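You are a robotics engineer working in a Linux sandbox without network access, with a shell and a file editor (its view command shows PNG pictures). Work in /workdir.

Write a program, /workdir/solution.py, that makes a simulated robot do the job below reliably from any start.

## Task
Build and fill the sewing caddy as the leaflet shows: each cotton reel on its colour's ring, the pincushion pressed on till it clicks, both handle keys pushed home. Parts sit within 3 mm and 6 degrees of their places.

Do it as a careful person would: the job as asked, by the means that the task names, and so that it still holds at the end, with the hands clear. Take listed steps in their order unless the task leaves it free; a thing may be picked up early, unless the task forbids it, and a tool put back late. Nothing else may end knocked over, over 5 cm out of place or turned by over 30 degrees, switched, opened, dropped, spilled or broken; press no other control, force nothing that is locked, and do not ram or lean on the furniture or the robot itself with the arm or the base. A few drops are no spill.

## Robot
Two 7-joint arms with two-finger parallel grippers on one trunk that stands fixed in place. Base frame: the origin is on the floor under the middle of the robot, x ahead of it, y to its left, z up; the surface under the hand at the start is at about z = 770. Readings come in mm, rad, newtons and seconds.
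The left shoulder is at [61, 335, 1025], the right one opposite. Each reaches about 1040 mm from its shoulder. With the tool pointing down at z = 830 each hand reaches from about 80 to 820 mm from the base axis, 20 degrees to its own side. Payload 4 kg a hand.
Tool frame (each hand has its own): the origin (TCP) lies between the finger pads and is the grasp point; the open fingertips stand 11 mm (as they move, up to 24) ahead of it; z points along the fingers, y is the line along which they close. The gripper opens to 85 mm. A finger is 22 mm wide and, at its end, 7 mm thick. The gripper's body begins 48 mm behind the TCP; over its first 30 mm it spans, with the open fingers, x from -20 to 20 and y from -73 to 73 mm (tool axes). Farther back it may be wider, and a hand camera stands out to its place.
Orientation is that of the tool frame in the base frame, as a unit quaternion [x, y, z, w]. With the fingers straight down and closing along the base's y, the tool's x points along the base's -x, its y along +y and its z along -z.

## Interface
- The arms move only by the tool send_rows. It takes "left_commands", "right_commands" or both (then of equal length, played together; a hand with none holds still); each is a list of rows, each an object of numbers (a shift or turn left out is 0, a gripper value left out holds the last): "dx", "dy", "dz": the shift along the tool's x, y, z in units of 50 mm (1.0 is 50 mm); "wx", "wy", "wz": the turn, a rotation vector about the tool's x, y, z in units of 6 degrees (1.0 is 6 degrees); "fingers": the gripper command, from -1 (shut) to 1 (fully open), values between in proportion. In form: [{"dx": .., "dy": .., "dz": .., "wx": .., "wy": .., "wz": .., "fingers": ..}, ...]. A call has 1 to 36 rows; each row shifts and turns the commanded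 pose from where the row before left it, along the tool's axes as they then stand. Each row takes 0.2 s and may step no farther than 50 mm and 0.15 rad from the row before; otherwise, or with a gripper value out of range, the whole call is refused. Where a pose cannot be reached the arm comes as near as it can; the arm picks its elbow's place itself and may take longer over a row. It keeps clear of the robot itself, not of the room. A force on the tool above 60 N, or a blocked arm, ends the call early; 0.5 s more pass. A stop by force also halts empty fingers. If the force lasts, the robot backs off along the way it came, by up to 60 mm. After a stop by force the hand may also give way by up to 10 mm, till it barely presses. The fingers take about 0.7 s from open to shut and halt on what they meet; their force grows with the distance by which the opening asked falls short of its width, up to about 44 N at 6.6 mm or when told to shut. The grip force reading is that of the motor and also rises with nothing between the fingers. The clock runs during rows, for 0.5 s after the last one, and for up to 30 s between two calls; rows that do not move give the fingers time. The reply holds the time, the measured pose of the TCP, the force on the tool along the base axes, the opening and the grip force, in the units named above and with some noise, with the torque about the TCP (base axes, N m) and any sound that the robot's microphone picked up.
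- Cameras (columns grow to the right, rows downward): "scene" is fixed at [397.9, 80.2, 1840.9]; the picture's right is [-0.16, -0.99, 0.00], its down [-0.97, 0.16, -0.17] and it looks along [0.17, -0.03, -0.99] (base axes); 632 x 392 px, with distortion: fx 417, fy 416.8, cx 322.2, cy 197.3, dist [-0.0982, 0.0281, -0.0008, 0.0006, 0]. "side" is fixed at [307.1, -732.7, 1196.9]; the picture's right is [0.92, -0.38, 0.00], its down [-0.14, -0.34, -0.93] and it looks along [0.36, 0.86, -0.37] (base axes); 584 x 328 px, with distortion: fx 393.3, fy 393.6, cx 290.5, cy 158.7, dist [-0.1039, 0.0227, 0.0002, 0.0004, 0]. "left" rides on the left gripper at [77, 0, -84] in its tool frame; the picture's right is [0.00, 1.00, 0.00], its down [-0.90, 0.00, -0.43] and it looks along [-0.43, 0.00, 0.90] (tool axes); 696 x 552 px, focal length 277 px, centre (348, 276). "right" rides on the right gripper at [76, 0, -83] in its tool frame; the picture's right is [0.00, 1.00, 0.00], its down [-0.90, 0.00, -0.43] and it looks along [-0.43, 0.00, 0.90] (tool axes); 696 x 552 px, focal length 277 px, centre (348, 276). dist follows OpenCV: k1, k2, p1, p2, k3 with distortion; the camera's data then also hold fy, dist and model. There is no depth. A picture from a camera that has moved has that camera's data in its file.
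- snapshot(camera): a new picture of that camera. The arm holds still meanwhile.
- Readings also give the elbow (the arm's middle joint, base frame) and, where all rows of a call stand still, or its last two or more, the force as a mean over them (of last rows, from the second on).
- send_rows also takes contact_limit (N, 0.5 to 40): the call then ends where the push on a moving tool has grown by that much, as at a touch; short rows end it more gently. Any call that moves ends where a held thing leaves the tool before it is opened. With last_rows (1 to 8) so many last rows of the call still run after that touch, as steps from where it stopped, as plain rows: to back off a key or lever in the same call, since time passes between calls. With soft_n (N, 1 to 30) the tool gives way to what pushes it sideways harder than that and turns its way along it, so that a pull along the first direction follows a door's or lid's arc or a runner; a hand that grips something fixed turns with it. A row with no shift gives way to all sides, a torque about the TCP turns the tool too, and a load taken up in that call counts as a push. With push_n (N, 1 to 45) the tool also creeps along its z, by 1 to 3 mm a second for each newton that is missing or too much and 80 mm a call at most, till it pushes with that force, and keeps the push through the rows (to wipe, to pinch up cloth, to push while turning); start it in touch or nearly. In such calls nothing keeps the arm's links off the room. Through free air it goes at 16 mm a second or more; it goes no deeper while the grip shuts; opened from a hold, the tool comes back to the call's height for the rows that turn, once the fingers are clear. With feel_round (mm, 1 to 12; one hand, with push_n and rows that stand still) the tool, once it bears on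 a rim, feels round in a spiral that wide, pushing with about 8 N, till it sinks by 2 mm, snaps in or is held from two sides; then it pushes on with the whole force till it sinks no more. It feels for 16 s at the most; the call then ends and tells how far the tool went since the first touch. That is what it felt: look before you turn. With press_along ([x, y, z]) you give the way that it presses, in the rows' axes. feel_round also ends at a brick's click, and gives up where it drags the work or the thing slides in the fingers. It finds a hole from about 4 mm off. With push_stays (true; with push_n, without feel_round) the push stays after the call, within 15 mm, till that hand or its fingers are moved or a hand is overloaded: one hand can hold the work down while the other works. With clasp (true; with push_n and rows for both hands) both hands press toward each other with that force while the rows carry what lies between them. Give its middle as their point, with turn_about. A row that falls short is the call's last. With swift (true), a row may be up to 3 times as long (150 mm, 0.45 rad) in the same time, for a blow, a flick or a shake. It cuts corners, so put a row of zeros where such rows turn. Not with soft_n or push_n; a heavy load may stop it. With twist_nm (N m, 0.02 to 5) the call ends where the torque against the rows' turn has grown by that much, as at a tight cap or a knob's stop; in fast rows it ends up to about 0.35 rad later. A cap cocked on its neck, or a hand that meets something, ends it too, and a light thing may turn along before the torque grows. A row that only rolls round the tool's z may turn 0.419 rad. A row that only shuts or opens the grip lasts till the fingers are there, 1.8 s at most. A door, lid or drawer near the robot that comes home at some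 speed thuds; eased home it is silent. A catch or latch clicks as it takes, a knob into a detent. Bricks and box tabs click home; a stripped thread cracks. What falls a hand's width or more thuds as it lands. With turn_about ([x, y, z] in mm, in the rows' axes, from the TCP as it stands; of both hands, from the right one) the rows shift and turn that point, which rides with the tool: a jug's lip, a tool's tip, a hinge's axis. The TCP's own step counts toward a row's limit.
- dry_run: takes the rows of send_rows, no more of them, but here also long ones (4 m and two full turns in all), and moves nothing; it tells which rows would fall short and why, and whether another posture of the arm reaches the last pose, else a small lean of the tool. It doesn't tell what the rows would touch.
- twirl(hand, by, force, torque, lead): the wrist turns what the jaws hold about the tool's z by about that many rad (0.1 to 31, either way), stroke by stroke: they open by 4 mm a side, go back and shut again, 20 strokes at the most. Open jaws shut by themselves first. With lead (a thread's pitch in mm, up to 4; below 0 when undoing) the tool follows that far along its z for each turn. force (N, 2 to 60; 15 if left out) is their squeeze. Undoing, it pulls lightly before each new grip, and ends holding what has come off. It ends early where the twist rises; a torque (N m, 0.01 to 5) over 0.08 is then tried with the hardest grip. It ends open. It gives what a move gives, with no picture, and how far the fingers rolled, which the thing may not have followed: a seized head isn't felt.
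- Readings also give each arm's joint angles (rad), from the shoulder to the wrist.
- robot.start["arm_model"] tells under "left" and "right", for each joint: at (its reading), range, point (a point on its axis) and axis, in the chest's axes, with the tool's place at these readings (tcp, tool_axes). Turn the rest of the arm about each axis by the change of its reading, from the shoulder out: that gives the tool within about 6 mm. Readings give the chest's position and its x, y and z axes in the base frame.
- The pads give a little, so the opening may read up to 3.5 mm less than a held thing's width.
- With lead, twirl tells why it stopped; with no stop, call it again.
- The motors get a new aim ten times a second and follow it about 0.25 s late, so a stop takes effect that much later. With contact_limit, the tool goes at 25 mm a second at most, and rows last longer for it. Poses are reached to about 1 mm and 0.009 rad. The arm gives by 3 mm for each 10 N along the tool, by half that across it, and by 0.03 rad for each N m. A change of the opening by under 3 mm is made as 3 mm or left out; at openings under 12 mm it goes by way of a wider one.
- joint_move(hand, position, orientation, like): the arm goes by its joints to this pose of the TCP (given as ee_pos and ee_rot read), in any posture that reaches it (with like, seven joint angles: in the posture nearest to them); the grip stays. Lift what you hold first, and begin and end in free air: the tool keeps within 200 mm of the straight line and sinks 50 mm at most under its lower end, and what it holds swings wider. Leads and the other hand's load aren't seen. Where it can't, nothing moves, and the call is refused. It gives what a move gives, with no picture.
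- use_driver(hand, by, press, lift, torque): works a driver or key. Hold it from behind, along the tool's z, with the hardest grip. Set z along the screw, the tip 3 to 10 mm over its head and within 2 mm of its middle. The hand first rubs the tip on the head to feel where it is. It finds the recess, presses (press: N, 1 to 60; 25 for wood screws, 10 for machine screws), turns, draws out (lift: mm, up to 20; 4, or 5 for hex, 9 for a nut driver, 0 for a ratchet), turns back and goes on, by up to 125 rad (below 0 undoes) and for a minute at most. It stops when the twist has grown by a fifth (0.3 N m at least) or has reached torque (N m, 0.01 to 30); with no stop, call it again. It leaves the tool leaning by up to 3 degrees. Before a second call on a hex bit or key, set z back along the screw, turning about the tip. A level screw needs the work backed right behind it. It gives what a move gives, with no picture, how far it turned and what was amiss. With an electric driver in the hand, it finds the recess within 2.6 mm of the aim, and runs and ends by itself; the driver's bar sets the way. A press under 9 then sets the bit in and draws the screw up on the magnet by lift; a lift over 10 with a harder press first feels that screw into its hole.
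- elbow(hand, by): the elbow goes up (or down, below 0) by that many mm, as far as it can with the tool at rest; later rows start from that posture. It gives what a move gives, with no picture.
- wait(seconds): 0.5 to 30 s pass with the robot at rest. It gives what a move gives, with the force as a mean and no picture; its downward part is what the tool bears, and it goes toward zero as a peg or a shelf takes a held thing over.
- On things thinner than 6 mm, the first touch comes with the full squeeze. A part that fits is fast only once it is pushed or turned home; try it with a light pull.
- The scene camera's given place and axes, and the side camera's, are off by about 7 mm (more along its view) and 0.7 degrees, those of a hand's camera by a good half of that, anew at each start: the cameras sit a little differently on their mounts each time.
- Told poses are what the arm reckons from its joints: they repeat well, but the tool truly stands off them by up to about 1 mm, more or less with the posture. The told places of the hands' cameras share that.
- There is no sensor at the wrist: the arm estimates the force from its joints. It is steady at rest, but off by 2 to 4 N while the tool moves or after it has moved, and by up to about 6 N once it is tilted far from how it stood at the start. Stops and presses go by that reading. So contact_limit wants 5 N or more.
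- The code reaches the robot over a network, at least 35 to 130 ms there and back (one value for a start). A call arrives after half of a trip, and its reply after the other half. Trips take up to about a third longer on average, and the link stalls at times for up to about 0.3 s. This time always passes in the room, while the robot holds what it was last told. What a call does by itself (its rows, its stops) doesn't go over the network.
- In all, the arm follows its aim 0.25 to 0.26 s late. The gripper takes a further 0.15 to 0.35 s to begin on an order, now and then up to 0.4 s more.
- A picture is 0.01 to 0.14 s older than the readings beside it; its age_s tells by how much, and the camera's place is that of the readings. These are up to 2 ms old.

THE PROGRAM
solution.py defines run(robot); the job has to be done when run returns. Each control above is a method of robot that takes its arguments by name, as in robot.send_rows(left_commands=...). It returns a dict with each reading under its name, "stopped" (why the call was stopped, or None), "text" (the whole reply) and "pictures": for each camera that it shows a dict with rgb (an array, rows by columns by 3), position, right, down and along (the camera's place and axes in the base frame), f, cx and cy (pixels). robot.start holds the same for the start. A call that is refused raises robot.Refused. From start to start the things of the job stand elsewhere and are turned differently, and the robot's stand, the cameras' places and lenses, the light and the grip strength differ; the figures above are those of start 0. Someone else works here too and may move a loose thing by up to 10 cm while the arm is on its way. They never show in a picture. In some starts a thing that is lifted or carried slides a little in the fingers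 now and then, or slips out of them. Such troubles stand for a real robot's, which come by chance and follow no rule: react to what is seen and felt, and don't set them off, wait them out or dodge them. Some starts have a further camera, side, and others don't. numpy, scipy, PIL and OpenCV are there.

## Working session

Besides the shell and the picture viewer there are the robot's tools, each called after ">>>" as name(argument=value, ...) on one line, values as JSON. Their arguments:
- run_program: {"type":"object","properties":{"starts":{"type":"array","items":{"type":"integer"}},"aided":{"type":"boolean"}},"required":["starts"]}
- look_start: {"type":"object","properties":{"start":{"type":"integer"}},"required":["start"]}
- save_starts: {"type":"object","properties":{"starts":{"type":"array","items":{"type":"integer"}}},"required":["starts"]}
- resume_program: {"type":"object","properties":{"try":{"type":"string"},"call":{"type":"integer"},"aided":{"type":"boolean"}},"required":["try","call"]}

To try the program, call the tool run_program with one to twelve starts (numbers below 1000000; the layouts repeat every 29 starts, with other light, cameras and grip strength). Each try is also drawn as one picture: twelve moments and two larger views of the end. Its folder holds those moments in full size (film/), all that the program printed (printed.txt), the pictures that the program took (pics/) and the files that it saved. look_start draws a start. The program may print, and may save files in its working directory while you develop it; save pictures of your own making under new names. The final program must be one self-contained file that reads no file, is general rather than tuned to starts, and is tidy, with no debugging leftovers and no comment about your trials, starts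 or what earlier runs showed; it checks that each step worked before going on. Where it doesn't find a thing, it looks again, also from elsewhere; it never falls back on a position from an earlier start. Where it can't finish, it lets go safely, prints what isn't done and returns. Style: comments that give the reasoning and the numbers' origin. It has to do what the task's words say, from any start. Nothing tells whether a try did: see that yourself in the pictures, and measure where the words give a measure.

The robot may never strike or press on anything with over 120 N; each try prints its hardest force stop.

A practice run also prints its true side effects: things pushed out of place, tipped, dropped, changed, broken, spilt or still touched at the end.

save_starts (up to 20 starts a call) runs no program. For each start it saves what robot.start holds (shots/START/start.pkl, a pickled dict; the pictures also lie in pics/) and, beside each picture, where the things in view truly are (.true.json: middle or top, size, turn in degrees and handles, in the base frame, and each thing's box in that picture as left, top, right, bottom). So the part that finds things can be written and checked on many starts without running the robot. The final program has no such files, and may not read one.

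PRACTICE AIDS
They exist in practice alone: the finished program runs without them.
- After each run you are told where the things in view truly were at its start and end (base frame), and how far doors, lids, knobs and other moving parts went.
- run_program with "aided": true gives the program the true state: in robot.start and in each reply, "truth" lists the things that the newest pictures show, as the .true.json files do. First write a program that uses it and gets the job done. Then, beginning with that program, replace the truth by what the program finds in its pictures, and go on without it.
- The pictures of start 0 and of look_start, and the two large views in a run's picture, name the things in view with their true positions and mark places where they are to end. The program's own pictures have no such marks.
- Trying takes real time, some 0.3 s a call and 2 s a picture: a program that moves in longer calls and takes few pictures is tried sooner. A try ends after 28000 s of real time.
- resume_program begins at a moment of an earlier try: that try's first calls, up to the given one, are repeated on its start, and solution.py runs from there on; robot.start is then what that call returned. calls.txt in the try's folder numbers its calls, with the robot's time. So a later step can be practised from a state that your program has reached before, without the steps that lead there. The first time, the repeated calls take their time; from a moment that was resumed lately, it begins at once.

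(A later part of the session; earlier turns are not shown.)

```bash
cd /workdir && ls && wc -l src/*.py && cat build.sh && ls runs | tail -20
```

```text
ba.py
build.sh
dev.py
ef.py
explib.py
geo.py
kin.py
m1.py
m1x.py
m2.py
m3.py
m4.py
m5.py
m6.py
m7.py
mont.py
ortho.py
pics
prof.py
runs
shots
solution.py
src
start0
t1.py
t2.py
t3.py
t4.py
t5.py
tmp
v1.py
v2.py
  193 src/a_geometry.py
  143 src/b_kit.py
  279 src/c_vision.py
  154 src/d_arm.py
  144 src/e_steps.py
  249 src/f_room.py
  293 src/g_look.py
  285 src/h_job.py
   60 src/z_dev.py
 1800 total
#!/bin/bash
cd /workdir
if [ "$1" = final ]; then cat src/[a-y]_*.py | grep -v '#dev$' > solution.py; else cat src/[a-z]_*.py > solution.py; fi
python -m pyflakes solution.py 2>/dev/null; python -c "import ast;ast.parse(open('solution.py').read())"; wc -l solution.py
003_start0
004_start0
005_start0
006_start0
007_start0
008_start0
009_start0
010_start0
011_start0
011_start1
011_start2
011_start3
```

```bash
cd /workdir && cat src/a_geometry.py src/b_kit.py
```

```text
"""Builds and fills the sewing caddy in the order of its leaflet.

Every part is known by its shape.  Its pose comes from fitting the shape's edges to the hand
cameras' pictures.  One hand carries a part, the other watches it from the side, so that the part
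is lined up with its seat as it lies in the fingers at that moment.  Units: mm, degrees, newtons.
"""
import itertools
import math
from dataclasses import dataclass, field

import cv2
import numpy as np
from scipy.optimize import linear_sum_assignment
from scipy.spatial.transform import Rotation

UP = np.array([0.0, 0.0, 1.0])


class Trouble(Exception):
    """A step did not work; the message says what was seen or felt."""


# ---------------------------------------------------------------- poses (4 x 4 matrices)

def frame(x=0.0, y=0.0, z=0.0, yaw=0.0, pitch=0.0, roll=0.0):
    """A pose: turned about z, then about its new y, then about its new x."""
    pose = np.eye(4)
    pose[:3, :3] = Rotation.from_euler("ZYX", [yaw, pitch, roll], degrees=True).as_matrix()
    pose[:3, 3] = x, y, z
    return pose


def twist(step):
    """The pose that shifts by step[:3] and turns by the rotation vector step[3:] (rad)."""
    pose = np.eye(4)
    pose[:3, :3] = Rotation.from_rotvec(step[3:]).as_matrix()
    pose[:3, 3] = step[:3]
    return pose


def inverse(pose):
    back = np.eye(4)
    back[:3, :3] = pose[:3, :3].T
    back[:3, 3] = -pose[:3, :3].T @ pose[:3, 3]
    return back


def carry(pose, points):
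    return np.asarray(points, float) @ pose[:3, :3].T + pose[:3, 3]


def shifted(pose, shift):
    moved = pose.copy()
    moved[:3, 3] += shift
    return moved


def unit(vectors):
    return vectors / (np.linalg.norm(vectors, axis=-1, keepdims=True) + 1e-12)


def turn_between(a, b):
    """The rotation vector (rad, in a's axes) that takes pose a to pose b."""
    return Rotation.from_matrix(a[:3, :3].T @ b[:3, :3]).as_rotvec()


def angle_between(a, b):
    cosine = (np.sum(a[:3, :3] * b[:3, :3]) - 1) / 2
    return math.degrees(math.acos(min(1.0, max(-1.0, cosine))))


def distance(a, b):
    return float(np.linalg.norm(a[:3, 3] - b[:3, 3]))


def wrap(degrees):
    return (degrees + 180) % 360 - 180


def tool(heading, tilt, place=(0, 0, 0)):
    """A hand with its closing axis level and its camera on the side that heading names.

    With tilt 0 the fingers point straight down; a positive tilt swings them toward the heading.
    """
    return frame(*place, yaw=heading, pitch=-tilt, roll=180)


def heading_of(pose):
    return math.degrees(math.atan2(pose[0, 1], -pose[1, 1]))


def tilt_of(pose):
    return math.degrees(math.atan2(pose[2, 0], -pose[2, 2]))


def levelled(pose):
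    return frame(*pose[:3, 3], yaw=math.degrees(math.atan2(pose[1, 0], pose[0, 0])))


# ---------------------------------------------------------------- solids

class Solids:
    """Boxes and cylinders, for clearances and lines of sight."""

    def __init__(self, poses=(), halves=(), rounds=()):
        self.poses = np.array(poses, float).reshape(-1, 4, 4)
        self.halves = np.array(halves, float).reshape(-1, 3)
        self.rounds = np.array(rounds, bool)

    def __add__(self, other):
        return Solids(np.concatenate([self.poses, other.poses]),
                      np.concatenate([self.halves, other.halves]),
                      np.concatenate([self.rounds, other.rounds]))

    def at(self, pose):
        return Solids(pose @ self.poses, self.halves, self.rounds)

    def gap(self, points, most=40.0):
        """The least distance of the points from the solids (below 0 inside), up to most."""
        centres, axes = self.poses[:, :3, 3], self.poses[:, :3, :3]
        extents = np.einsum("nij,nj->ni", np.abs(axes), self.halves) + most
        near = np.all((centres + extents > points.min(0)) & (centres - extents < points.max(0)), 1)
        least = most
        for i in np.flatnonzero(near):
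            out = np.abs((points - centres[i]) @ axes[i])
            if self.rounds[i]:
                out[:, 0], out[:, 1] = np.hypot(out[:, 0], out[:, 1]), 0
            out -= self.halves[i]
            worst = np.maximum(np.maximum(out[:, 0], out[:, 1]), out[:, 2])
            if worst.min() < 0:
                least = min(least, worst.min())
            elif worst.min() < least:
                least = min(least, np.linalg.norm(np.maximum(out[worst < least], 0), axis=1).min())
        return float(least)

    def hide(self, eye, points, grow=-0.3):
        """Which points the solids hide from the eye; shrunk a little, none hides its own edges."""
        hidden = np.zeros(len(points), bool)
        rays = points - eye
        lengths = np.linalg.norm(rays, axis=1)
        rays = rays / lengths[:, None]
        for pose, half, is_round in zip(self.poses, self.halves + grow, self.rounds):
            offset = pose[:3, 3] - eye
            passing = np.flatnonzero(offset @ offset - (rays @ offset) ** 2 < half @ half)
            if not len(passing):
                continue
            start, ways = -offset @ pose[:3, :3], rays[passing] @ pose[:3, :3] + 1e-9
            first, last = (-half - start) / ways, (half - start) / ways
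            enter, leave = np.minimum(first, last).max(1), np.maximum(first, last).min(1)
            if is_round:
                a, b = np.sum(ways[:, :2] ** 2, 1), ways[:, :2] @ start[:2]
                root = np.sqrt(np.maximum(b * b - a * (start[:2] @ start[:2] - half[0] ** 2), 0))
                enter, leave = np.maximum(enter, (-b - root) / a), np.minimum(leave, (root - b) / a)
            hidden[passing] |= (enter < leave) & (enter > 0) & (enter < lengths[passing])
        return hidden

    def skin(self, spacing):
        """Points on the surfaces; large solids get fewer."""
        points = []
        for pose, half, is_round in zip(self.poses, self.halves, self.rounds):
            step = max(spacing, np.sort(half)[1] / 2)
            ticks = [np.linspace(-h, h, math.ceil(2 * h / step) + 1) for h in half]
            grid = np.stack(np.meshgrid(*ticks), -1).reshape(-1, 3)
            grid = grid[np.any(np.abs(grid) > half - 1e-6, 1)]
            if is_round:
                grid[:, :2] = unit(grid[:, :2]) * np.abs(grid[:, :2]).max(1, keepdims=True)
            points.append(carry(pose, grid))
        return np.vstack(points)


def box(x0, x1, y0, y1, z0, z1):
    centre = frame((x0 + x1) / 2, (y0 + y1) / 2, (z0 + z1) / 2)
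    return Solids([centre], [np.abs([x1 - x0, y1 - y0, z1 - z0]) / 2], [False])


def cylinder(radius, z0, z1, x=0.0, y=0.0):
    return Solids([frame(x, y, (z0 + z1) / 2)], [(radius, radius, (z1 - z0) / 2)], [True])


def strut(a, b, half_x, half_y, is_round=False):
    """A solid from point a to point b; its x axis stays as near to the frame's x as it can."""
    a, b = np.array(a, float), np.array(b, float)
    along = unit(b - a)
    across = unit(np.cross(along, [1, 0, 1e-6]))
    pose = np.eye(4)
    pose[:3] = np.column_stack([np.cross(across, along), across, along, (a + b) / 2])
    return Solids([pose], [(half_x, half_y, np.linalg.norm(b - a) / 2)], [is_round])


def joined(solids):
    return sum(solids, Solids())


# ---------------------------------------------------------------- shapes
# An edge is a list of samples: place (3 numbers) and direction (3 numbers).

def line(a, b):
    a, b = np.array(a, float), np.array(b, float)
    length = np.linalg.norm(b - a)
    # Samples keep off the corners, where the picture's edge bends.
    trim = min(2.0, 0.3 * length) / length
    along = np.linspace(trim, 1 - trim, max(2, round(1.6 * length ** 0.6)))[:, None]
    return np.hstack([a + along * (b - a), np.tile((b - a) / length, (len(along), 1))])


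def outline(corners):
    return np.vstack([line(a, b) for a, b in zip(corners, corners[1:] + corners[:1])])


def rectangle(x0, x1, y0, y1, z):
    return outline([(x0, y0, z), (x1, y0, z), (x1, y1, z), (x0, y1, z)])


def block(x0, x1, y0, y1, z0, z1):
    posts = [line((x, y, z0), (x, y, z1)) for x in (x0, x1) for y in (y0, y1)]
    return np.vstack(posts + [rectangle(x0, x1, y0, y1, z) for z in (z0, z1)])


def circle(radius, z, x=0.0, y=0.0):
    angles = np.linspace(0, 2 * np.pi, round(8 + 1.2 * radius), endpoint=False)
    cos, sin, zero = np.cos(angles), np.sin(angles), 0 * angles
    return np.column_stack([x + radius * cos, y + radius * sin, z + zero, -sin, cos, zero])


@dataclass(eq=False)
class Shape:
    """What a thing looks like and the room it takes, in its own frame."""
    solids: Solids
    edges: list
    flanks: list = field(default_factory=list)    # round sides: (radius, z, radius, z)
    domes: list = field(default_factory=list)     # ellipsoids: (radius, half height, z)

    def __post_init__(self):
        self.edges = np.vstack(self.edges)
        self.skin = self.solids.skin(4.0)
        self.middle = (self.skin.min(0) + self.skin.max(0)) / 2

    def samples(self, pose, eye):
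        """Edge samples in the room, with the outlines of round sides as the eye sees them."""
        edges = [self.edges]
        x, y, z = carry(inverse(pose), eye)
        for r0, z0, r1, z1 in self.flanks:
            # A cone's outline lies where the eye's tangents touch it at the eye's own height.
            share = (r0 + (r1 - r0) * (z - z0) / (z1 - z0)) / math.hypot(x, y)
            for side in (-1, 1) if abs(share) < 0.85 else ():
                angle = math.atan2(y, x) + side * math.acos(share)
                cos, sin = math.cos(angle), math.sin(angle)
                edges.append(line((r0 * cos, r0 * sin, z0), (r1 * cos, r1 * sin, z1)))
        for radius, half, middle in self.domes:
            # Scaled to a ball of radius 1, a dome's outline is a circle.
            scale = np.array([radius, radius, half])
            seen = np.array([x, y, z - middle]) / scale
            ring = circle(radius, 0) / [radius, radius, 1, 1, 1, 1]
            axes = strut((0, 0, 0), seen, 1, 1).poses[0, :3, :3].T
            points = (ring[:, :3] @ axes * math.sqrt(1 - 1 / (seen @ seen)) + seen / (seen @ seen)) * scale
            edges.append(np.hstack([points + middle * UP, unit(ring[:, 3:] @ axes * scale)]))
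        edges = np.vstack(edges)
        return carry(pose, edges[:, :3]), edges[:, 3:] @ pose[:3, :3].T


# The kit's dimensions, measured in close pictures of it.  A part's frame lies in the middle of
# its foot with z up; that of the base or of a rack in the middle of its top face.
RING_X, RING_Y = (96, 48, 0, -48, -96), 47.0
POST_Y, POCKET_FLOOR, MORTISE_X, SLOT_X = -36.4, -16.0, 122.2, 36.3
SHOULDER_Z = 120 - 26    # an upright's shoulders over the base: its length less the mortise's depth

BASE = Shape(
    box(-140, 140, -78, 78, -36, -16) + box(-140, 140, -4.1, 78, -17, 0)
    + box(-140, 140, -78, -68.7, -17, 0) + box(104, 140, -78, 0, -17, 0)
    + box(-140, -104, -78, 0, -17, 0)
    + joined(cylinder(4.2, -17, top, x, POST_Y) for x, top in ((71, 14), (0, -1), (-71, -8.5))),
    [block(-140, 140, -78, 78, -36, 0), rectangle(-104, 104, -68.7, -4.1, 0)]
    + [circle(radius, 0, x, RING_Y) for x in RING_X for radius in (20.5, 12.3)]
    + [rectangle(x - 7.2, x + 7.2, -17.3, 16.7, 0) for x in (-MORTISE_X, MORTISE_X)])

REEL_RACK = Shape(box(-110, 110, -130, 130, -24, 0), [block(-110, 110, -130, 130, -24, 0)])
WOOD_RACK = Shape(
    box(-100, 100, -130, 130, -26, 0) + box(44, 92, -86, -74, 0, 10) + box(44, 92, 74, 86, 0, 10),
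    [block(-100, 100, -130, 130, -26, 0)]
    + [rectangle(x - 7.2, x + 7.2, 68, 102, 0) for x in (-70, -10)])

DIVIDER = Shape(box(-2.5, 2.5, -36.5, 36.5, 0, 36), [block(-2.5, 2.5, -36.5, 36.5, 0, 36)])
RIBBON = Shape(cylinder(22.2, 0, 2) + cylinder(21.2, 1, 23) + cylinder(22.2, 22, 24),
               [circle(*ring) for ring in ((22.2, 0), (21.2, 2), (21.2, 22), (22.2, 24), (6.2, 0), (6.2, 24))],
               [(21.2, 2, 21.2, 22)])
THIMBLE = Shape(cylinder(9.6, 0, 8) + cylinder(8.4, 7, 16) + cylinder(6.8, 15, 23),
                [circle(10.2, 0), circle(6.8, 23)], [(10.2, 0, 7.8, 21)])
CUSHION = Shape(cylinder(21.4, 0, 28) + cylinder(17, 27, 40) + cylinder(10, 39, 45),
                [circle(21.4, 0)], [(21.4, 0, 21.4, 28)], [(20.7, 13.5, 33)])
PIN = Shape(cylinder(3, 0, 85), [circle(2.6, 0.5), circle(2.6, 84.5)], [(3, 2, 3, 83)])
REEL = Shape(cylinder(15, 0.5, 5) + cylinder(13.7, 0, 52) + cylinder(15, 47, 51.5),
             [circle(*ring) for ring in ((15, 0.8), (13.7, 5), (13.7, 47), (15, 51.2), (5.5, 0), (5.5, 52))],
             [(13.7, 5, 13.7, 47)])
UPRIGHT = Shape(
    box(-6, 6, -16, 16, 0, 120) + box(-6, 6, -10, 10, 119, 150),
    [rectangle(-6, 6, -16, 16, 0), rectangle(-4.5, 4.5, -8.5, 8.5, 150)]
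    + [line((x, y, 0), (x, y, 120)) for x in (-6, 6) for y in (-16, 16)]
    + [line((x, y, 120), (x, y, 148)) for x in (-6, 6) for y in (-10, 10)]
    + [rectangle(-6, 6, 10 * side, 16 * side, 120) for side in (-1, 1)]
    + [outline([(x, -4.3, 132), (x, 4.3, 132), (x, 4.3, 138.5), (x, -4.3, 138.5)]) for x in (-6, 6)])
BAR = Shape(box(-148, 148, -17, 17, 0, 12),
            [block(-148, 148, -17, 17, 0, 12)]
            + [rectangle(x - 6.3, x + 6.3, -10.3, 10.3, 12) for x in (-122, 122)])
# The key's frame lies under the middle of its head; the shank points along x.
KEY = Shape(box(-8, 8, -8, 8, 0, 15) + box(7, 28, -4, 4, 0, 6) + box(27, 32, -2.5, 2.5, 1.5, 4.5),
            [block(-8, 8, -8, 8, 0, 15), line((32, -2.5, 3), (32, 2.5, 3))]
            + [line((8, y, z), (28, y, z)) for y in (-4, 4) for z in (0, 6)])


def fingertip(width):
    """How far the fingertips stand ahead of the TCP: 11 mm open, 24 shut, on a 57.5 mm link."""
    return math.sqrt(57.5 ** 2 - (width / 2 - 5.7) ** 2) - 33


def hand_solids(width):
    """The gripper at this opening with its cameras and the wrist, in the tool frame."""
    pad, tip = width / 2, fingertip(width)
    swing = math.radians(40) - math.asin((pad - 5.7) / 57.5)
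    crank = 30.6 + 31.7 * math.cos(swing - 0.12), -83.5 + 31.7 * math.sin(swing - 0.12)
    parts = [box(-15, 15, -17, 17, -70, -48), box(-15, 15, -37, 37, -105, -58),
             cylinder(38, -150, -102), cylinder(42, -330, -149), box(-56, -33, -16, 16, -125, -82),
             box(62, 100, -14, 14, -118, -86), box(38, 70, -8, 8, -128, -104),
             box(38, 84, -47, 47, -168, -135)]
    for side in (-1, 1):
        knuckle = np.array([0, side * (pad + 25.5), tip - 51])
        elbow = np.array([0, side * crank[0], crank[1]])
        overhang = 4 * unit(knuckle - elbow)
        parts += [box(-11, 11, side * pad, side * (pad + 7), tip - 37.5, tip),
                  box(-7.5, 7.5, side * (pad + 6), side * (pad + 13), tip - 45, tip - 6),
                  strut((0, side * (pad + 10), tip - 33), knuckle, 7.5, 6),
                  strut(knuckle + overhang, elbow - overhang, 13.5, 6),
                  strut(elbow, (0, side * 30.6, -83.5), 8, 6),
                  strut((0, side * (pad + 7.5), tip - 40), (0, side * 13.2, -77.5), 19.5, 6)]
    return joined(parts)
```

```bash
cd /workdir && cat src/c_vision.py src/d_arm.py
```

```text
# ---------------------------------------------------------------- seeing

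class Thing:
    """Something with a pose.  It rides on its parent: a rack, the base, a hand or nothing."""

    def __init__(self, name, shape, local, parent=None):
        self.name, self.shape, self.local, self.parent = name, shape, local, parent
        self.known = False

    @property
    def pose(self):
        return self.local if self.parent is None else self.parent.pose @ self.local

    def put(self, pose, parent):
        self.parent = parent
        self.local = pose if parent is None else inverse(parent.pose) @ pose

    def solids(self):
        return self.shape.solids.at(self.pose)

    def skin(self):
        return carry(self.pose, self.shape.skin)

    def middle(self):
        return carry(self.pose, self.shape.middle)


@dataclass
class Sighting:
    """Where the edge samples of one thing were found in one picture."""
    view: "View"
    thing: Thing
    points: np.ndarray      # in the thing's frame
    found: np.ndarray       # pixels
    normals: np.ndarray
    strength: np.ndarray    # 0 where there is no edge, 1 for a clear one


class Camera:
    """A hand camera at a tool pose.  Its own pose has x to the right, y down and z along the view."""

    parent = None

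    def __init__(self, arm, tool_pose, robot):
        self.arm, self.tool, self.robot = arm, tool_pose, robot
        self.local = tool_pose @ arm.mount
        self.focal, self.centre, self.size = arm.lens

    @property
    def pose(self):
        return self.local

    @property
    def eye(self):
        return self.local[:3, 3]

    def project(self, points):
        seen = (points - self.eye) @ self.local[:3, :3]
        return seen[..., :2] / np.maximum(seen[..., 2:], 1) * self.focal + self.centre

    def shows(self, points, solids):
        pixels = self.project(points)
        shown = np.all((pixels > 5) & (pixels < self.size - 6), 1)
        shown[shown] = ~solids.hide(self.eye, points[shown])
        # The robot's outline is a strong edge of its own: keep 1 mm off it.
        shown[shown] = ~self.robot.hide(self.eye, points[shown], grow=1.0)
        return shown

    def visible_edges(self, thing, solids):
        points, ways = thing.shape.samples(thing.pose, self.eye)
        # An edge that points at the camera has no direction in the picture.
        shown = self.shows(points, solids) & (np.abs(np.sum(unit(points - self.eye) * ways, 1)) < 0.97)
        return points[shown], ways[shown]


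class View(Camera):
    """The picture that a hand's camera takes now."""

    def __init__(self, arm):
        super().__init__(arm, arm.pose, arm.solids() + arm.other.solids())
        rgb = arm.robot.snapshot(camera=arm.side)["pictures"][arm.side]["rgb"]
        self.rgb = rgb  #dev
        rgb = np.minimum(rgb / np.percentile(rgb, 99.8), 1).astype(np.float32)
        self.lab = cv2.GaussianBlur(cv2.cvtColor(rgb, cv2.COLOR_RGB2Lab), (0, 0), 0.6)
        keep_view(self)  #dev

    @staticmethod
    def read(image, pixels):
        pixels = pixels.astype(np.float32)
        return cv2.remap(image, pixels[..., 0], pixels[..., 1], cv2.INTER_LINEAR)

    def sight(self, thing, solids, reach):
        """Looks across each edge sample, up to reach pixels either way, for a step in colour."""
        points, ways = self.visible_edges(thing, solids)
        if not len(points):
            return None
        pixels = self.project(points)
        along = unit(self.project(points + 0.1 * ways) - pixels)
        normals = np.column_stack([-along[:, 1], along[:, 0]])
        offsets = np.arange(-reach - 1, reach + 1.01, 0.25)
        across = pixels[:, None] + normals[:, None] * offsets[:, None]
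        profile = sum(self.read(self.lab, across + k * along[:, None]) for k in (-1.5, -0.5, 0.5, 1.5))
        slope = np.linalg.norm(profile[:, 6:] - profile[:, :-6], axis=2) / 6    # Lab per pixel
        before, here, after, offsets = slope[:, :-2], slope[:, 1:-1], slope[:, 2:], offsets[4:-4]
        peaks = np.where((here >= after) & (here > before), here, 0)
        best = np.arange(len(points)), np.argmax(peaks * np.exp(-0.7 * (offsets / reach) ** 2), 1)
        bend = np.minimum(before[best] - 2 * here[best] + after[best], -1e-6)
        offset = offsets[best[1]] + 0.125 * np.clip((before[best] - after[best]) / bend, -1, 1)
        # Wood grain and noise stay under about 1.2 a pixel; a plain edge has 5 or more.
        strength = np.clip((peaks[best] - 1.2) / 4, 0, 1)
        return Sighting(self, thing, carry(inverse(thing.pose), points),
                        pixels + normals * offset[:, None], normals, strength)

    def colour(self, points, solids):
        """The median Lab colour of those of the points that are in sight, or None."""
        points = points[self.shows(points, solids)]
        return np.median(self.read(self.lab, self.project(points)[None])[0], 0) if len(points) > 3 else None

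    def edge_field(self, blur, explained):
        """Each pixel's edge as a vector at twice its angle, so that either contrast counts alike."""
        gx, gy = (cv2.Sobel(self.lab, cv2.CV_32F, *order, scale=0.125) for order in ((1, 0), (0, 1)))
        vector = np.dstack([np.sum(gx * gx - gy * gy, 2), np.sum(2 * gx * gy, 2)])
        power = np.linalg.norm(vector, axis=2, keepdims=True)
        vector *= np.clip((np.sqrt(power) - 1) / 4, 0, 1) / (power + 1e-6)
        coarse = np.stack(np.meshgrid(*[np.arange(2, n, 4) for n in self.size]), -1)
        rays = np.dstack([(coarse - self.centre) / self.focal, np.ones(coarse.shape[:2])])
        covered = self.robot.hide(self.eye, carry(self.pose, 600 * rays.reshape(-1, 3)), grow=2.0)
        mask = cv2.resize(covered.reshape(coarse.shape[:2]).astype(np.uint8), tuple(self.size))
        for points, ways in explained:
            for a, b in zip(self.project(points - 4 * ways), self.project(points + 4 * ways)):
                cv2.line(mask, tuple(a.round().astype(int)), tuple(b.round().astype(int)), 1, 3)
        vector[mask > 0] = 0
        return cv2.GaussianBlur(vector, (0, 0), blur)


@dataclass
class Freedom:
    """Lets a fit move things or views together, by about shift (mm) and turn (degrees).

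    Both hold for the three axes of pivot, a frame given in the members' own.
    """
    members: list
    shift: tuple
    turn: tuple
    pivot: np.ndarray = field(default_factory=frame)
    moved: np.ndarray = field(default_factory=lambda: np.zeros(6))

    def spread(self):
        return np.concatenate([np.ones(3) * self.shift, np.ones(3) * np.radians(self.turn)]) + 1e-6

    def move(self, step):
        self.moved = self.moved + step
        for member in self.members:
            member.local = member.local @ self.pivot @ twist(step) @ inverse(self.pivot)


def solids_of(things):
    return joined(thing.solids() for thing in things)


def misfit(sighting):
    """The samples' places, their distances (pixels) from the edges and those distances' slopes."""
    view, normals = sighting.view, sighting.normals
    points = carry(sighting.thing.pose, sighting.points)
    seen = (points - view.eye) @ view.pose[:3, :3]
    errors = np.sum((view.project(points) - sighting.found) * normals, 1)
    slopes = np.column_stack([normals, -np.sum(normals * seen[:, :2], 1) / seen[:, 2]])
    return points, errors, (slopes * view.focal / seen[:, 2:]) @ view.pose[:3, :3].T


def fit(views, things, freedoms, scene, reaches=(4, 2, 1.25)):
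    """Moves what the freedoms allow until the things' edges lie on those in the pictures.

    The scene's things may hide edges.
    """
    spread = np.concatenate([freedom.spread() for freedom in freedoms])
    for reach in reaches:
        solids = solids_of(scene)
        sightings = [view.sight(thing, solids, reach) for view in views for thing in things]
        for _ in range(4):
            normal = np.diag(spread ** -2)
            pull = np.concatenate([freedom.moved for freedom in freedoms]) / spread ** 2
            for sighting in filter(None, sightings):
                points, errors, slopes = misfit(sighting)
                jacobian = np.zeros((len(points), len(freedoms), 6))
                for k, freedom in enumerate(freedoms):
                    for member, sign in ((sighting.view, -1), (sighting.thing, 1), (sighting.thing.parent, 1)):
                        if member in freedom.members:
                            pivot = member.pose @ freedom.pivot
                            jacobian[:, k, :3] += sign * slopes @ pivot[:3, :3]
                            jacobian[:, k, 3:] += sign * np.cross(points - pivot[:3, 3], slopes) @ pivot[:3, :3]
                jacobian = jacobian.reshape(len(points), -1)
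                # A sample is good to half a pixel; a Cauchy weight sets stray edges aside.
                weights = sighting.strength / (1 + (errors / (0.3 * reach)) ** 2) / 0.5 ** 2
                normal += (jacobian.T * weights) @ jacobian
                pull += jacobian.T @ (weights * errors)
            for freedom, step in zip(freedoms, -np.linalg.solve(normal, pull).reshape(-1, 6)):
                freedom.move(step)


@dataclass
class Match:
    score: float    # the share of the visible edge samples that the pictures bear out
    count: int      # their number

    @property
    def evidence(self):
        """Above 0 where more samples lie on edges than chance would put there, about 3 in 10."""
        return self.count * (self.score - 0.3)

    def __repr__(self): return "%.2f/%d" % (self.score, self.count)  #dev


def match(views, things, scene):
    solids = solids_of(scene)
    sightings = filter(None, [view.sight(thing, solids, 1.5) for view in views for thing in things])
    borne = [np.minimum(2 * s.strength, 1) * np.exp(-(misfit(s)[1] / 0.9) ** 2) for s in sightings]
    borne = np.concatenate(borne + [[]])
    return Match(float(borne.mean()) if len(borne) else 0.0, len(borne))


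def choose(views, group, poses, scene, *play):
    """Fits group[0] from each of the poses and leaves it at the best; the rest ride on it."""
    thing, best = group[0], None
    for pose in poses:
        thing.put(pose, thing.parent)
        fit(views, group, [Freedom([thing], *play)], scene)
        found = match(views, group, scene)
        if best is None or found.evidence > best[0].evidence:
            best = found, thing.local
    found, thing.local = best
    return found


def search(views, group, plane, rest, span, step, yaws, known=(), count=8):
    """The likeliest poses of group[0] as it slides and turns in a plane, the best first.

    The poses tried are plane @ frame(x, y, yaw=yaw) @ rest with x and y within span; the rest of
    the group rides on the first.  Edges of the known things are left out of the pictures.
    """
    thing, before = group[0], group[0].local
    thing.put(plane @ rest, thing.parent)
    radius = max(np.linalg.norm(carry(inverse(plane) @ t.pose, t.shape.skin)[:, :2], axis=1).max() for t in group)
    cells, border = np.ceil(np.array(span) / step).astype(int), math.ceil(radius / step) + 1
    grid = np.stack(np.meshgrid(*[np.arange(-n, n + 1) * step for n in cells + border], 0, indexing="ij"), -1)
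    grid = carry(plane, grid[:, :, 0])
    scores = np.zeros((len(yaws), *(2 * cells + 1)), np.float32)
    for view in views:
        blur = max(0.8, 0.6 * step * view.focal / np.linalg.norm(view.eye - plane[:3, 3]))
        edges = view.edge_field(blur, [view.visible_edges(t, solids_of(known)) for t in known])
        layers, maps = {}, {}
        for score, yaw in zip(scores, yaws):
            thing.put(plane @ frame(yaw=yaw) @ rest, thing.parent)
            points, ways = map(np.vstack, zip(*[t.shape.samples(t.pose, view.eye) for t in group]))
            shown = np.flatnonzero(~solids_of(group).hide(view.eye, points))
            shown = shown[::math.ceil(len(shown) / 250)]
            places = np.round(carry(inverse(plane), points[shown]) / step).astype(int)
            # One map for each height over the plane and each edge direction; a sample's part in
            # the score of all places is then a shifted copy of its map.
            for (i, j, level), way in zip(places, np.round(3 * ways[shown] @ plane[:3, :3])):
                way = max(tuple(way), tuple(-way))
                if level not in layers:
                    layer = grid + level * step * plane[:3, 2]
                    layers[level] = layer, view.project(layer), view.read(edges, view.project(layer))
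                if (level, way) not in maps:
                    layer, pixels, vectors = layers[level]
                    tx, ty = np.moveaxis(unit(view.project(layer + plane[:3, :3] @ way) - pixels), -1, 0)
                    maps[level, way] = (vectors[..., 0] * (ty * ty - tx * tx)
                                        - vectors[..., 1] * 2 * tx * ty).astype(np.float32) / len(shown)
                score += maps[level, way][border + i:, border + j:][:score.shape[0], :score.shape[1]]
    thing.local = before
    poses = []
    for _ in range(count):
        k, i, j = np.unravel_index(np.argmax(scores), scores.shape)
        poses.append(plane @ frame((i - cells[0]) * step, (j - cells[1]) * step, yaw=yaws[k]) @ rest)
        scores[max(k - 2, 0):k + 3, max(i - 2, 0):i + 3, max(j - 2, 0):j + 3] = -np.inf
    return poses


# ---------------------------------------------------------------- the arms

def between(a, b, length, angle, other_way=False):
    """Poses from a (left out) to b, at most length and angle apart.

    The change of heading is made about the vertical, so that an upright load stays upright.
    """
    yaw = wrap(heading_of(b) - heading_of(a))
    if other_way:
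        yaw -= math.copysign(360, yaw)
    rest = turn_between(a, frame(yaw=-yaw) @ b)
    count = math.ceil(max(distance(a, b) / length, (abs(yaw) + np.degrees(np.linalg.norm(rest))) / angle, 1))
    shares = np.arange(1, count + 1)[:, None] / count
    poses = np.tile(np.eye(4), (count, 1, 1))
    poses[:, :3, :3] = (Rotation.from_rotvec(shares * math.radians(yaw) * UP).as_matrix() @ a[:3, :3]
                        @ Rotation.from_rotvec(shares * rest).as_matrix())
    poses[:, :3, 3] = a[:3, 3] + shares * (b[:3, 3] - a[:3, 3])
    return list(poses)


class Arm:
    """One arm.  Each move starts from the measured pose, so it also takes out the last one's error."""

    def __init__(self, robot, side):
        self.robot, self.side = robot, side
        self.other = self.load = None
        self.hold = 0.0    # the opening at which the fingers took the load
        self.clicked = False
        self.balked = []    # poses that it has failed to reach
        self.outward = 1 if side == "left" else -1
        self.read(robot.start)
        model = robot.start["arm_model"][side]
        joints = np.array(model["point"] + [model["tcp"]]) @ np.array(robot.start["chest axes"])
        joints += robot.start["chest position"]
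        self.shoulder = np.append(joints[0, :2], joints[1, 2])
        self.upper, self.fore, self.wrist = np.linalg.norm(np.diff(joints[[1, 3, 5, 7]], axis=0), axis=1)
        camera, picture = np.eye(4), robot.start["pictures"][side]
        camera[:3, :3] = Rotation.from_matrix(np.column_stack(
            [picture[axis] for axis in ("right", "down", "along")])).as_matrix()
        camera[:3, 3] = picture["position"]
        self.mount = inverse(self.pose) @ camera
        # The given centre counts from the picture's corner, array indices from a pixel's middle.
        self.lens = (picture["f"], np.array([picture["cx"], picture["cy"]]) - 0.5,
                     np.array(picture["rgb"].shape[1::-1]))

    def read(self, reply):
        self.pose = np.eye(4)
        self.pose[:3, :3] = Rotation.from_quat(reply[self.side + "_ee_rot"]).as_matrix()
        self.pose[:3, 3] = reply[self.side + "_ee_pos"]
        self.force = np.array(reply[self.side + "_wrist_force"])
        self.elbow = np.array(reply[self.side + "_elbow"])
        self.joints = reply[self.side + "_joint angles"]
        self.width = min(max(reply[self.side + "_gripper_width"], 0.0), 85.4)

    def send(self, rows, **options):
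        """Plays the rows; returns why they were cut short, or None."""
        for first in range(0, len(rows), 36):
            reply = self.robot.send_rows(**{self.side + "_commands": rows[first:first + 36]}, **options)
            self.read(reply)
            self.other.read(reply)
            self.clicked |= "heard: snap" in reply["text"]
            log_send(self, rows[first:first + 36], options, reply)  #dev
            for arm in (self, self.other):
                # Told to shut, the fingers close as soon as nothing is between them.
                if arm.load and arm.width < arm.hold - 3.5:
                    part, arm.load = arm.load, None
                    part.lose()
                    raise Trouble(f"the {part.name} slipped out of the {arm.side} hand")
            if "left the tool" in (reply["stopped"] or "") and self.load:
                self.send([{}] * 3)
            if reply["stopped"]:
                return reply["stopped"]
        return None

    def follow(self, poses, opening=None, **options):
        rows = []
        self.goal = poses[-1]  #dev
        for a, b in zip([self.pose] + poses, poses):
            # A row counts in units of 50 mm and of 6 degrees.
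            step = np.concatenate([(inverse(a) @ b)[:3, 3] / 50, np.degrees(turn_between(a, b)) / 6])
            rows.append(dict(zip(("dx", "dy", "dz", "wx", "wy", "wz"), step.tolist())))
        if opening is not None:
            rows[0]["fingers"] = min(opening / 42.5 - 1, 1.0)
        return self.send(rows, **options)

    def move(self, goal, step=10.0, **options):
        return self.follow(between(self.pose, goal, step, 3.0), **options)

    def settle(self, goal, within=0.5):
        """Joint friction leaves up to a millimetre of a move undone: ask again for the rest."""
        for _ in range(3):
            stopped = self.move(goal, contact_limit=8)
            if stopped or (np.linalg.norm((self.pose - goal)[:2, 3]) < within
                           and angle_between(self.pose, goal) < 0.5):
                break
        return stopped

    def grip(self, opening):
        row = {"fingers": min(opening / 42.5 - 1, 1.0)}
        if self.send([row]):
            self.send([row] * 5)

    def press(self, way, force, rows=4, **options):
        along = (self.pose[:3, :3].T @ way).tolist()
        return self.send([{}] * rows, push_n=force, press_along=along, **options)

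    def solids(self):
        wrist = carry(self.pose, [0, 0, -self.wrist])
        return (hand_solids(self.width).at(self.pose) + strut(wrist, self.elbow, 45, 45, True)
                + strut(self.elbow, self.shoulder, 50, 50, True))

    def facing(self, point, heading, tilt, away):
        """The pose from which the camera has the point so far away, in the clear part of its picture."""
        pose = tool(heading, tilt)
        sight = pose[:3, :3] @ self.mount[:3, :3] @ unit(np.array([0, -0.35, 1]))
        return shifted(pose, point - away * sight - pose[:3, :3] @ self.mount[:3, 3])

    def bearing(self, point):
        return math.degrees(math.atan2(point[1] - self.shoulder[1], point[0] - self.shoulder[0]))

    def posture(self, poses):
        """For each tool pose: the room left to the joints (below 0: out of reach), wrist and elbow.

        The elbow is taken to be up.  Room is in mm of reach, with 100 mm to a joint's radian.
        """
        poses = np.reshape(poses, (-1, 4, 4))
        fingers = poses[:, :3, 2]
        wrist = poses[:, :3, 3] - self.wrist * fingers
        span = np.linalg.norm(wrist - self.shoulder, axis=1, keepdims=True)
        out = (wrist - self.shoulder) / span
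        hinge = unit(np.cross(UP, out))
        along = (self.upper ** 2 - self.fore ** 2 + span ** 2) / (2 * span)
        lift = np.sqrt(np.maximum(self.upper ** 2 - along ** 2, 0))
        elbow = self.shoulder + along * out + lift * np.cross(out, hinge)
        forearm = unit(wrist - elbow)
        bend = unit(np.cross(forearm, fingers))
        roll, flex, spin = (np.arccos(np.clip(np.sum(a * b, 1), -1, 1))
                            for a, b in ((hinge, bend), (forearm, fingers), (-bend, poses[:, :3, 1])))
        # The wrist bends to 2.04 rad and rolls and spins to 3.05; straight, it would flip over.
        room = np.min([self.upper + self.fore - 12 - span[:, 0], span[:, 0] - 280, 100 * (1.95 - flex),
                       200 * (flex - 0.25), 100 * (2.2 - roll), 100 * (2.5 - spin)], 0)
        return room, wrist, elbow

    def room(self, poses):
        """As in posture, but none within 15 mm and 15 degrees of a pose that the arm has balked at."""
        poses = np.reshape(poses, (-1, 4, 4))
        room = self.posture(poses)[0]
        for pose in self.balked:
            near = np.linalg.norm((poses - pose)[:, :3, 3], axis=1) < 15
            near &= np.sum(poses[:, :3, :3] * pose[:3, :3], (1, 2)) > 1 + 2 * math.cos(math.radians(15))
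            room[near] = np.minimum(room[near], -1)
        return room
```

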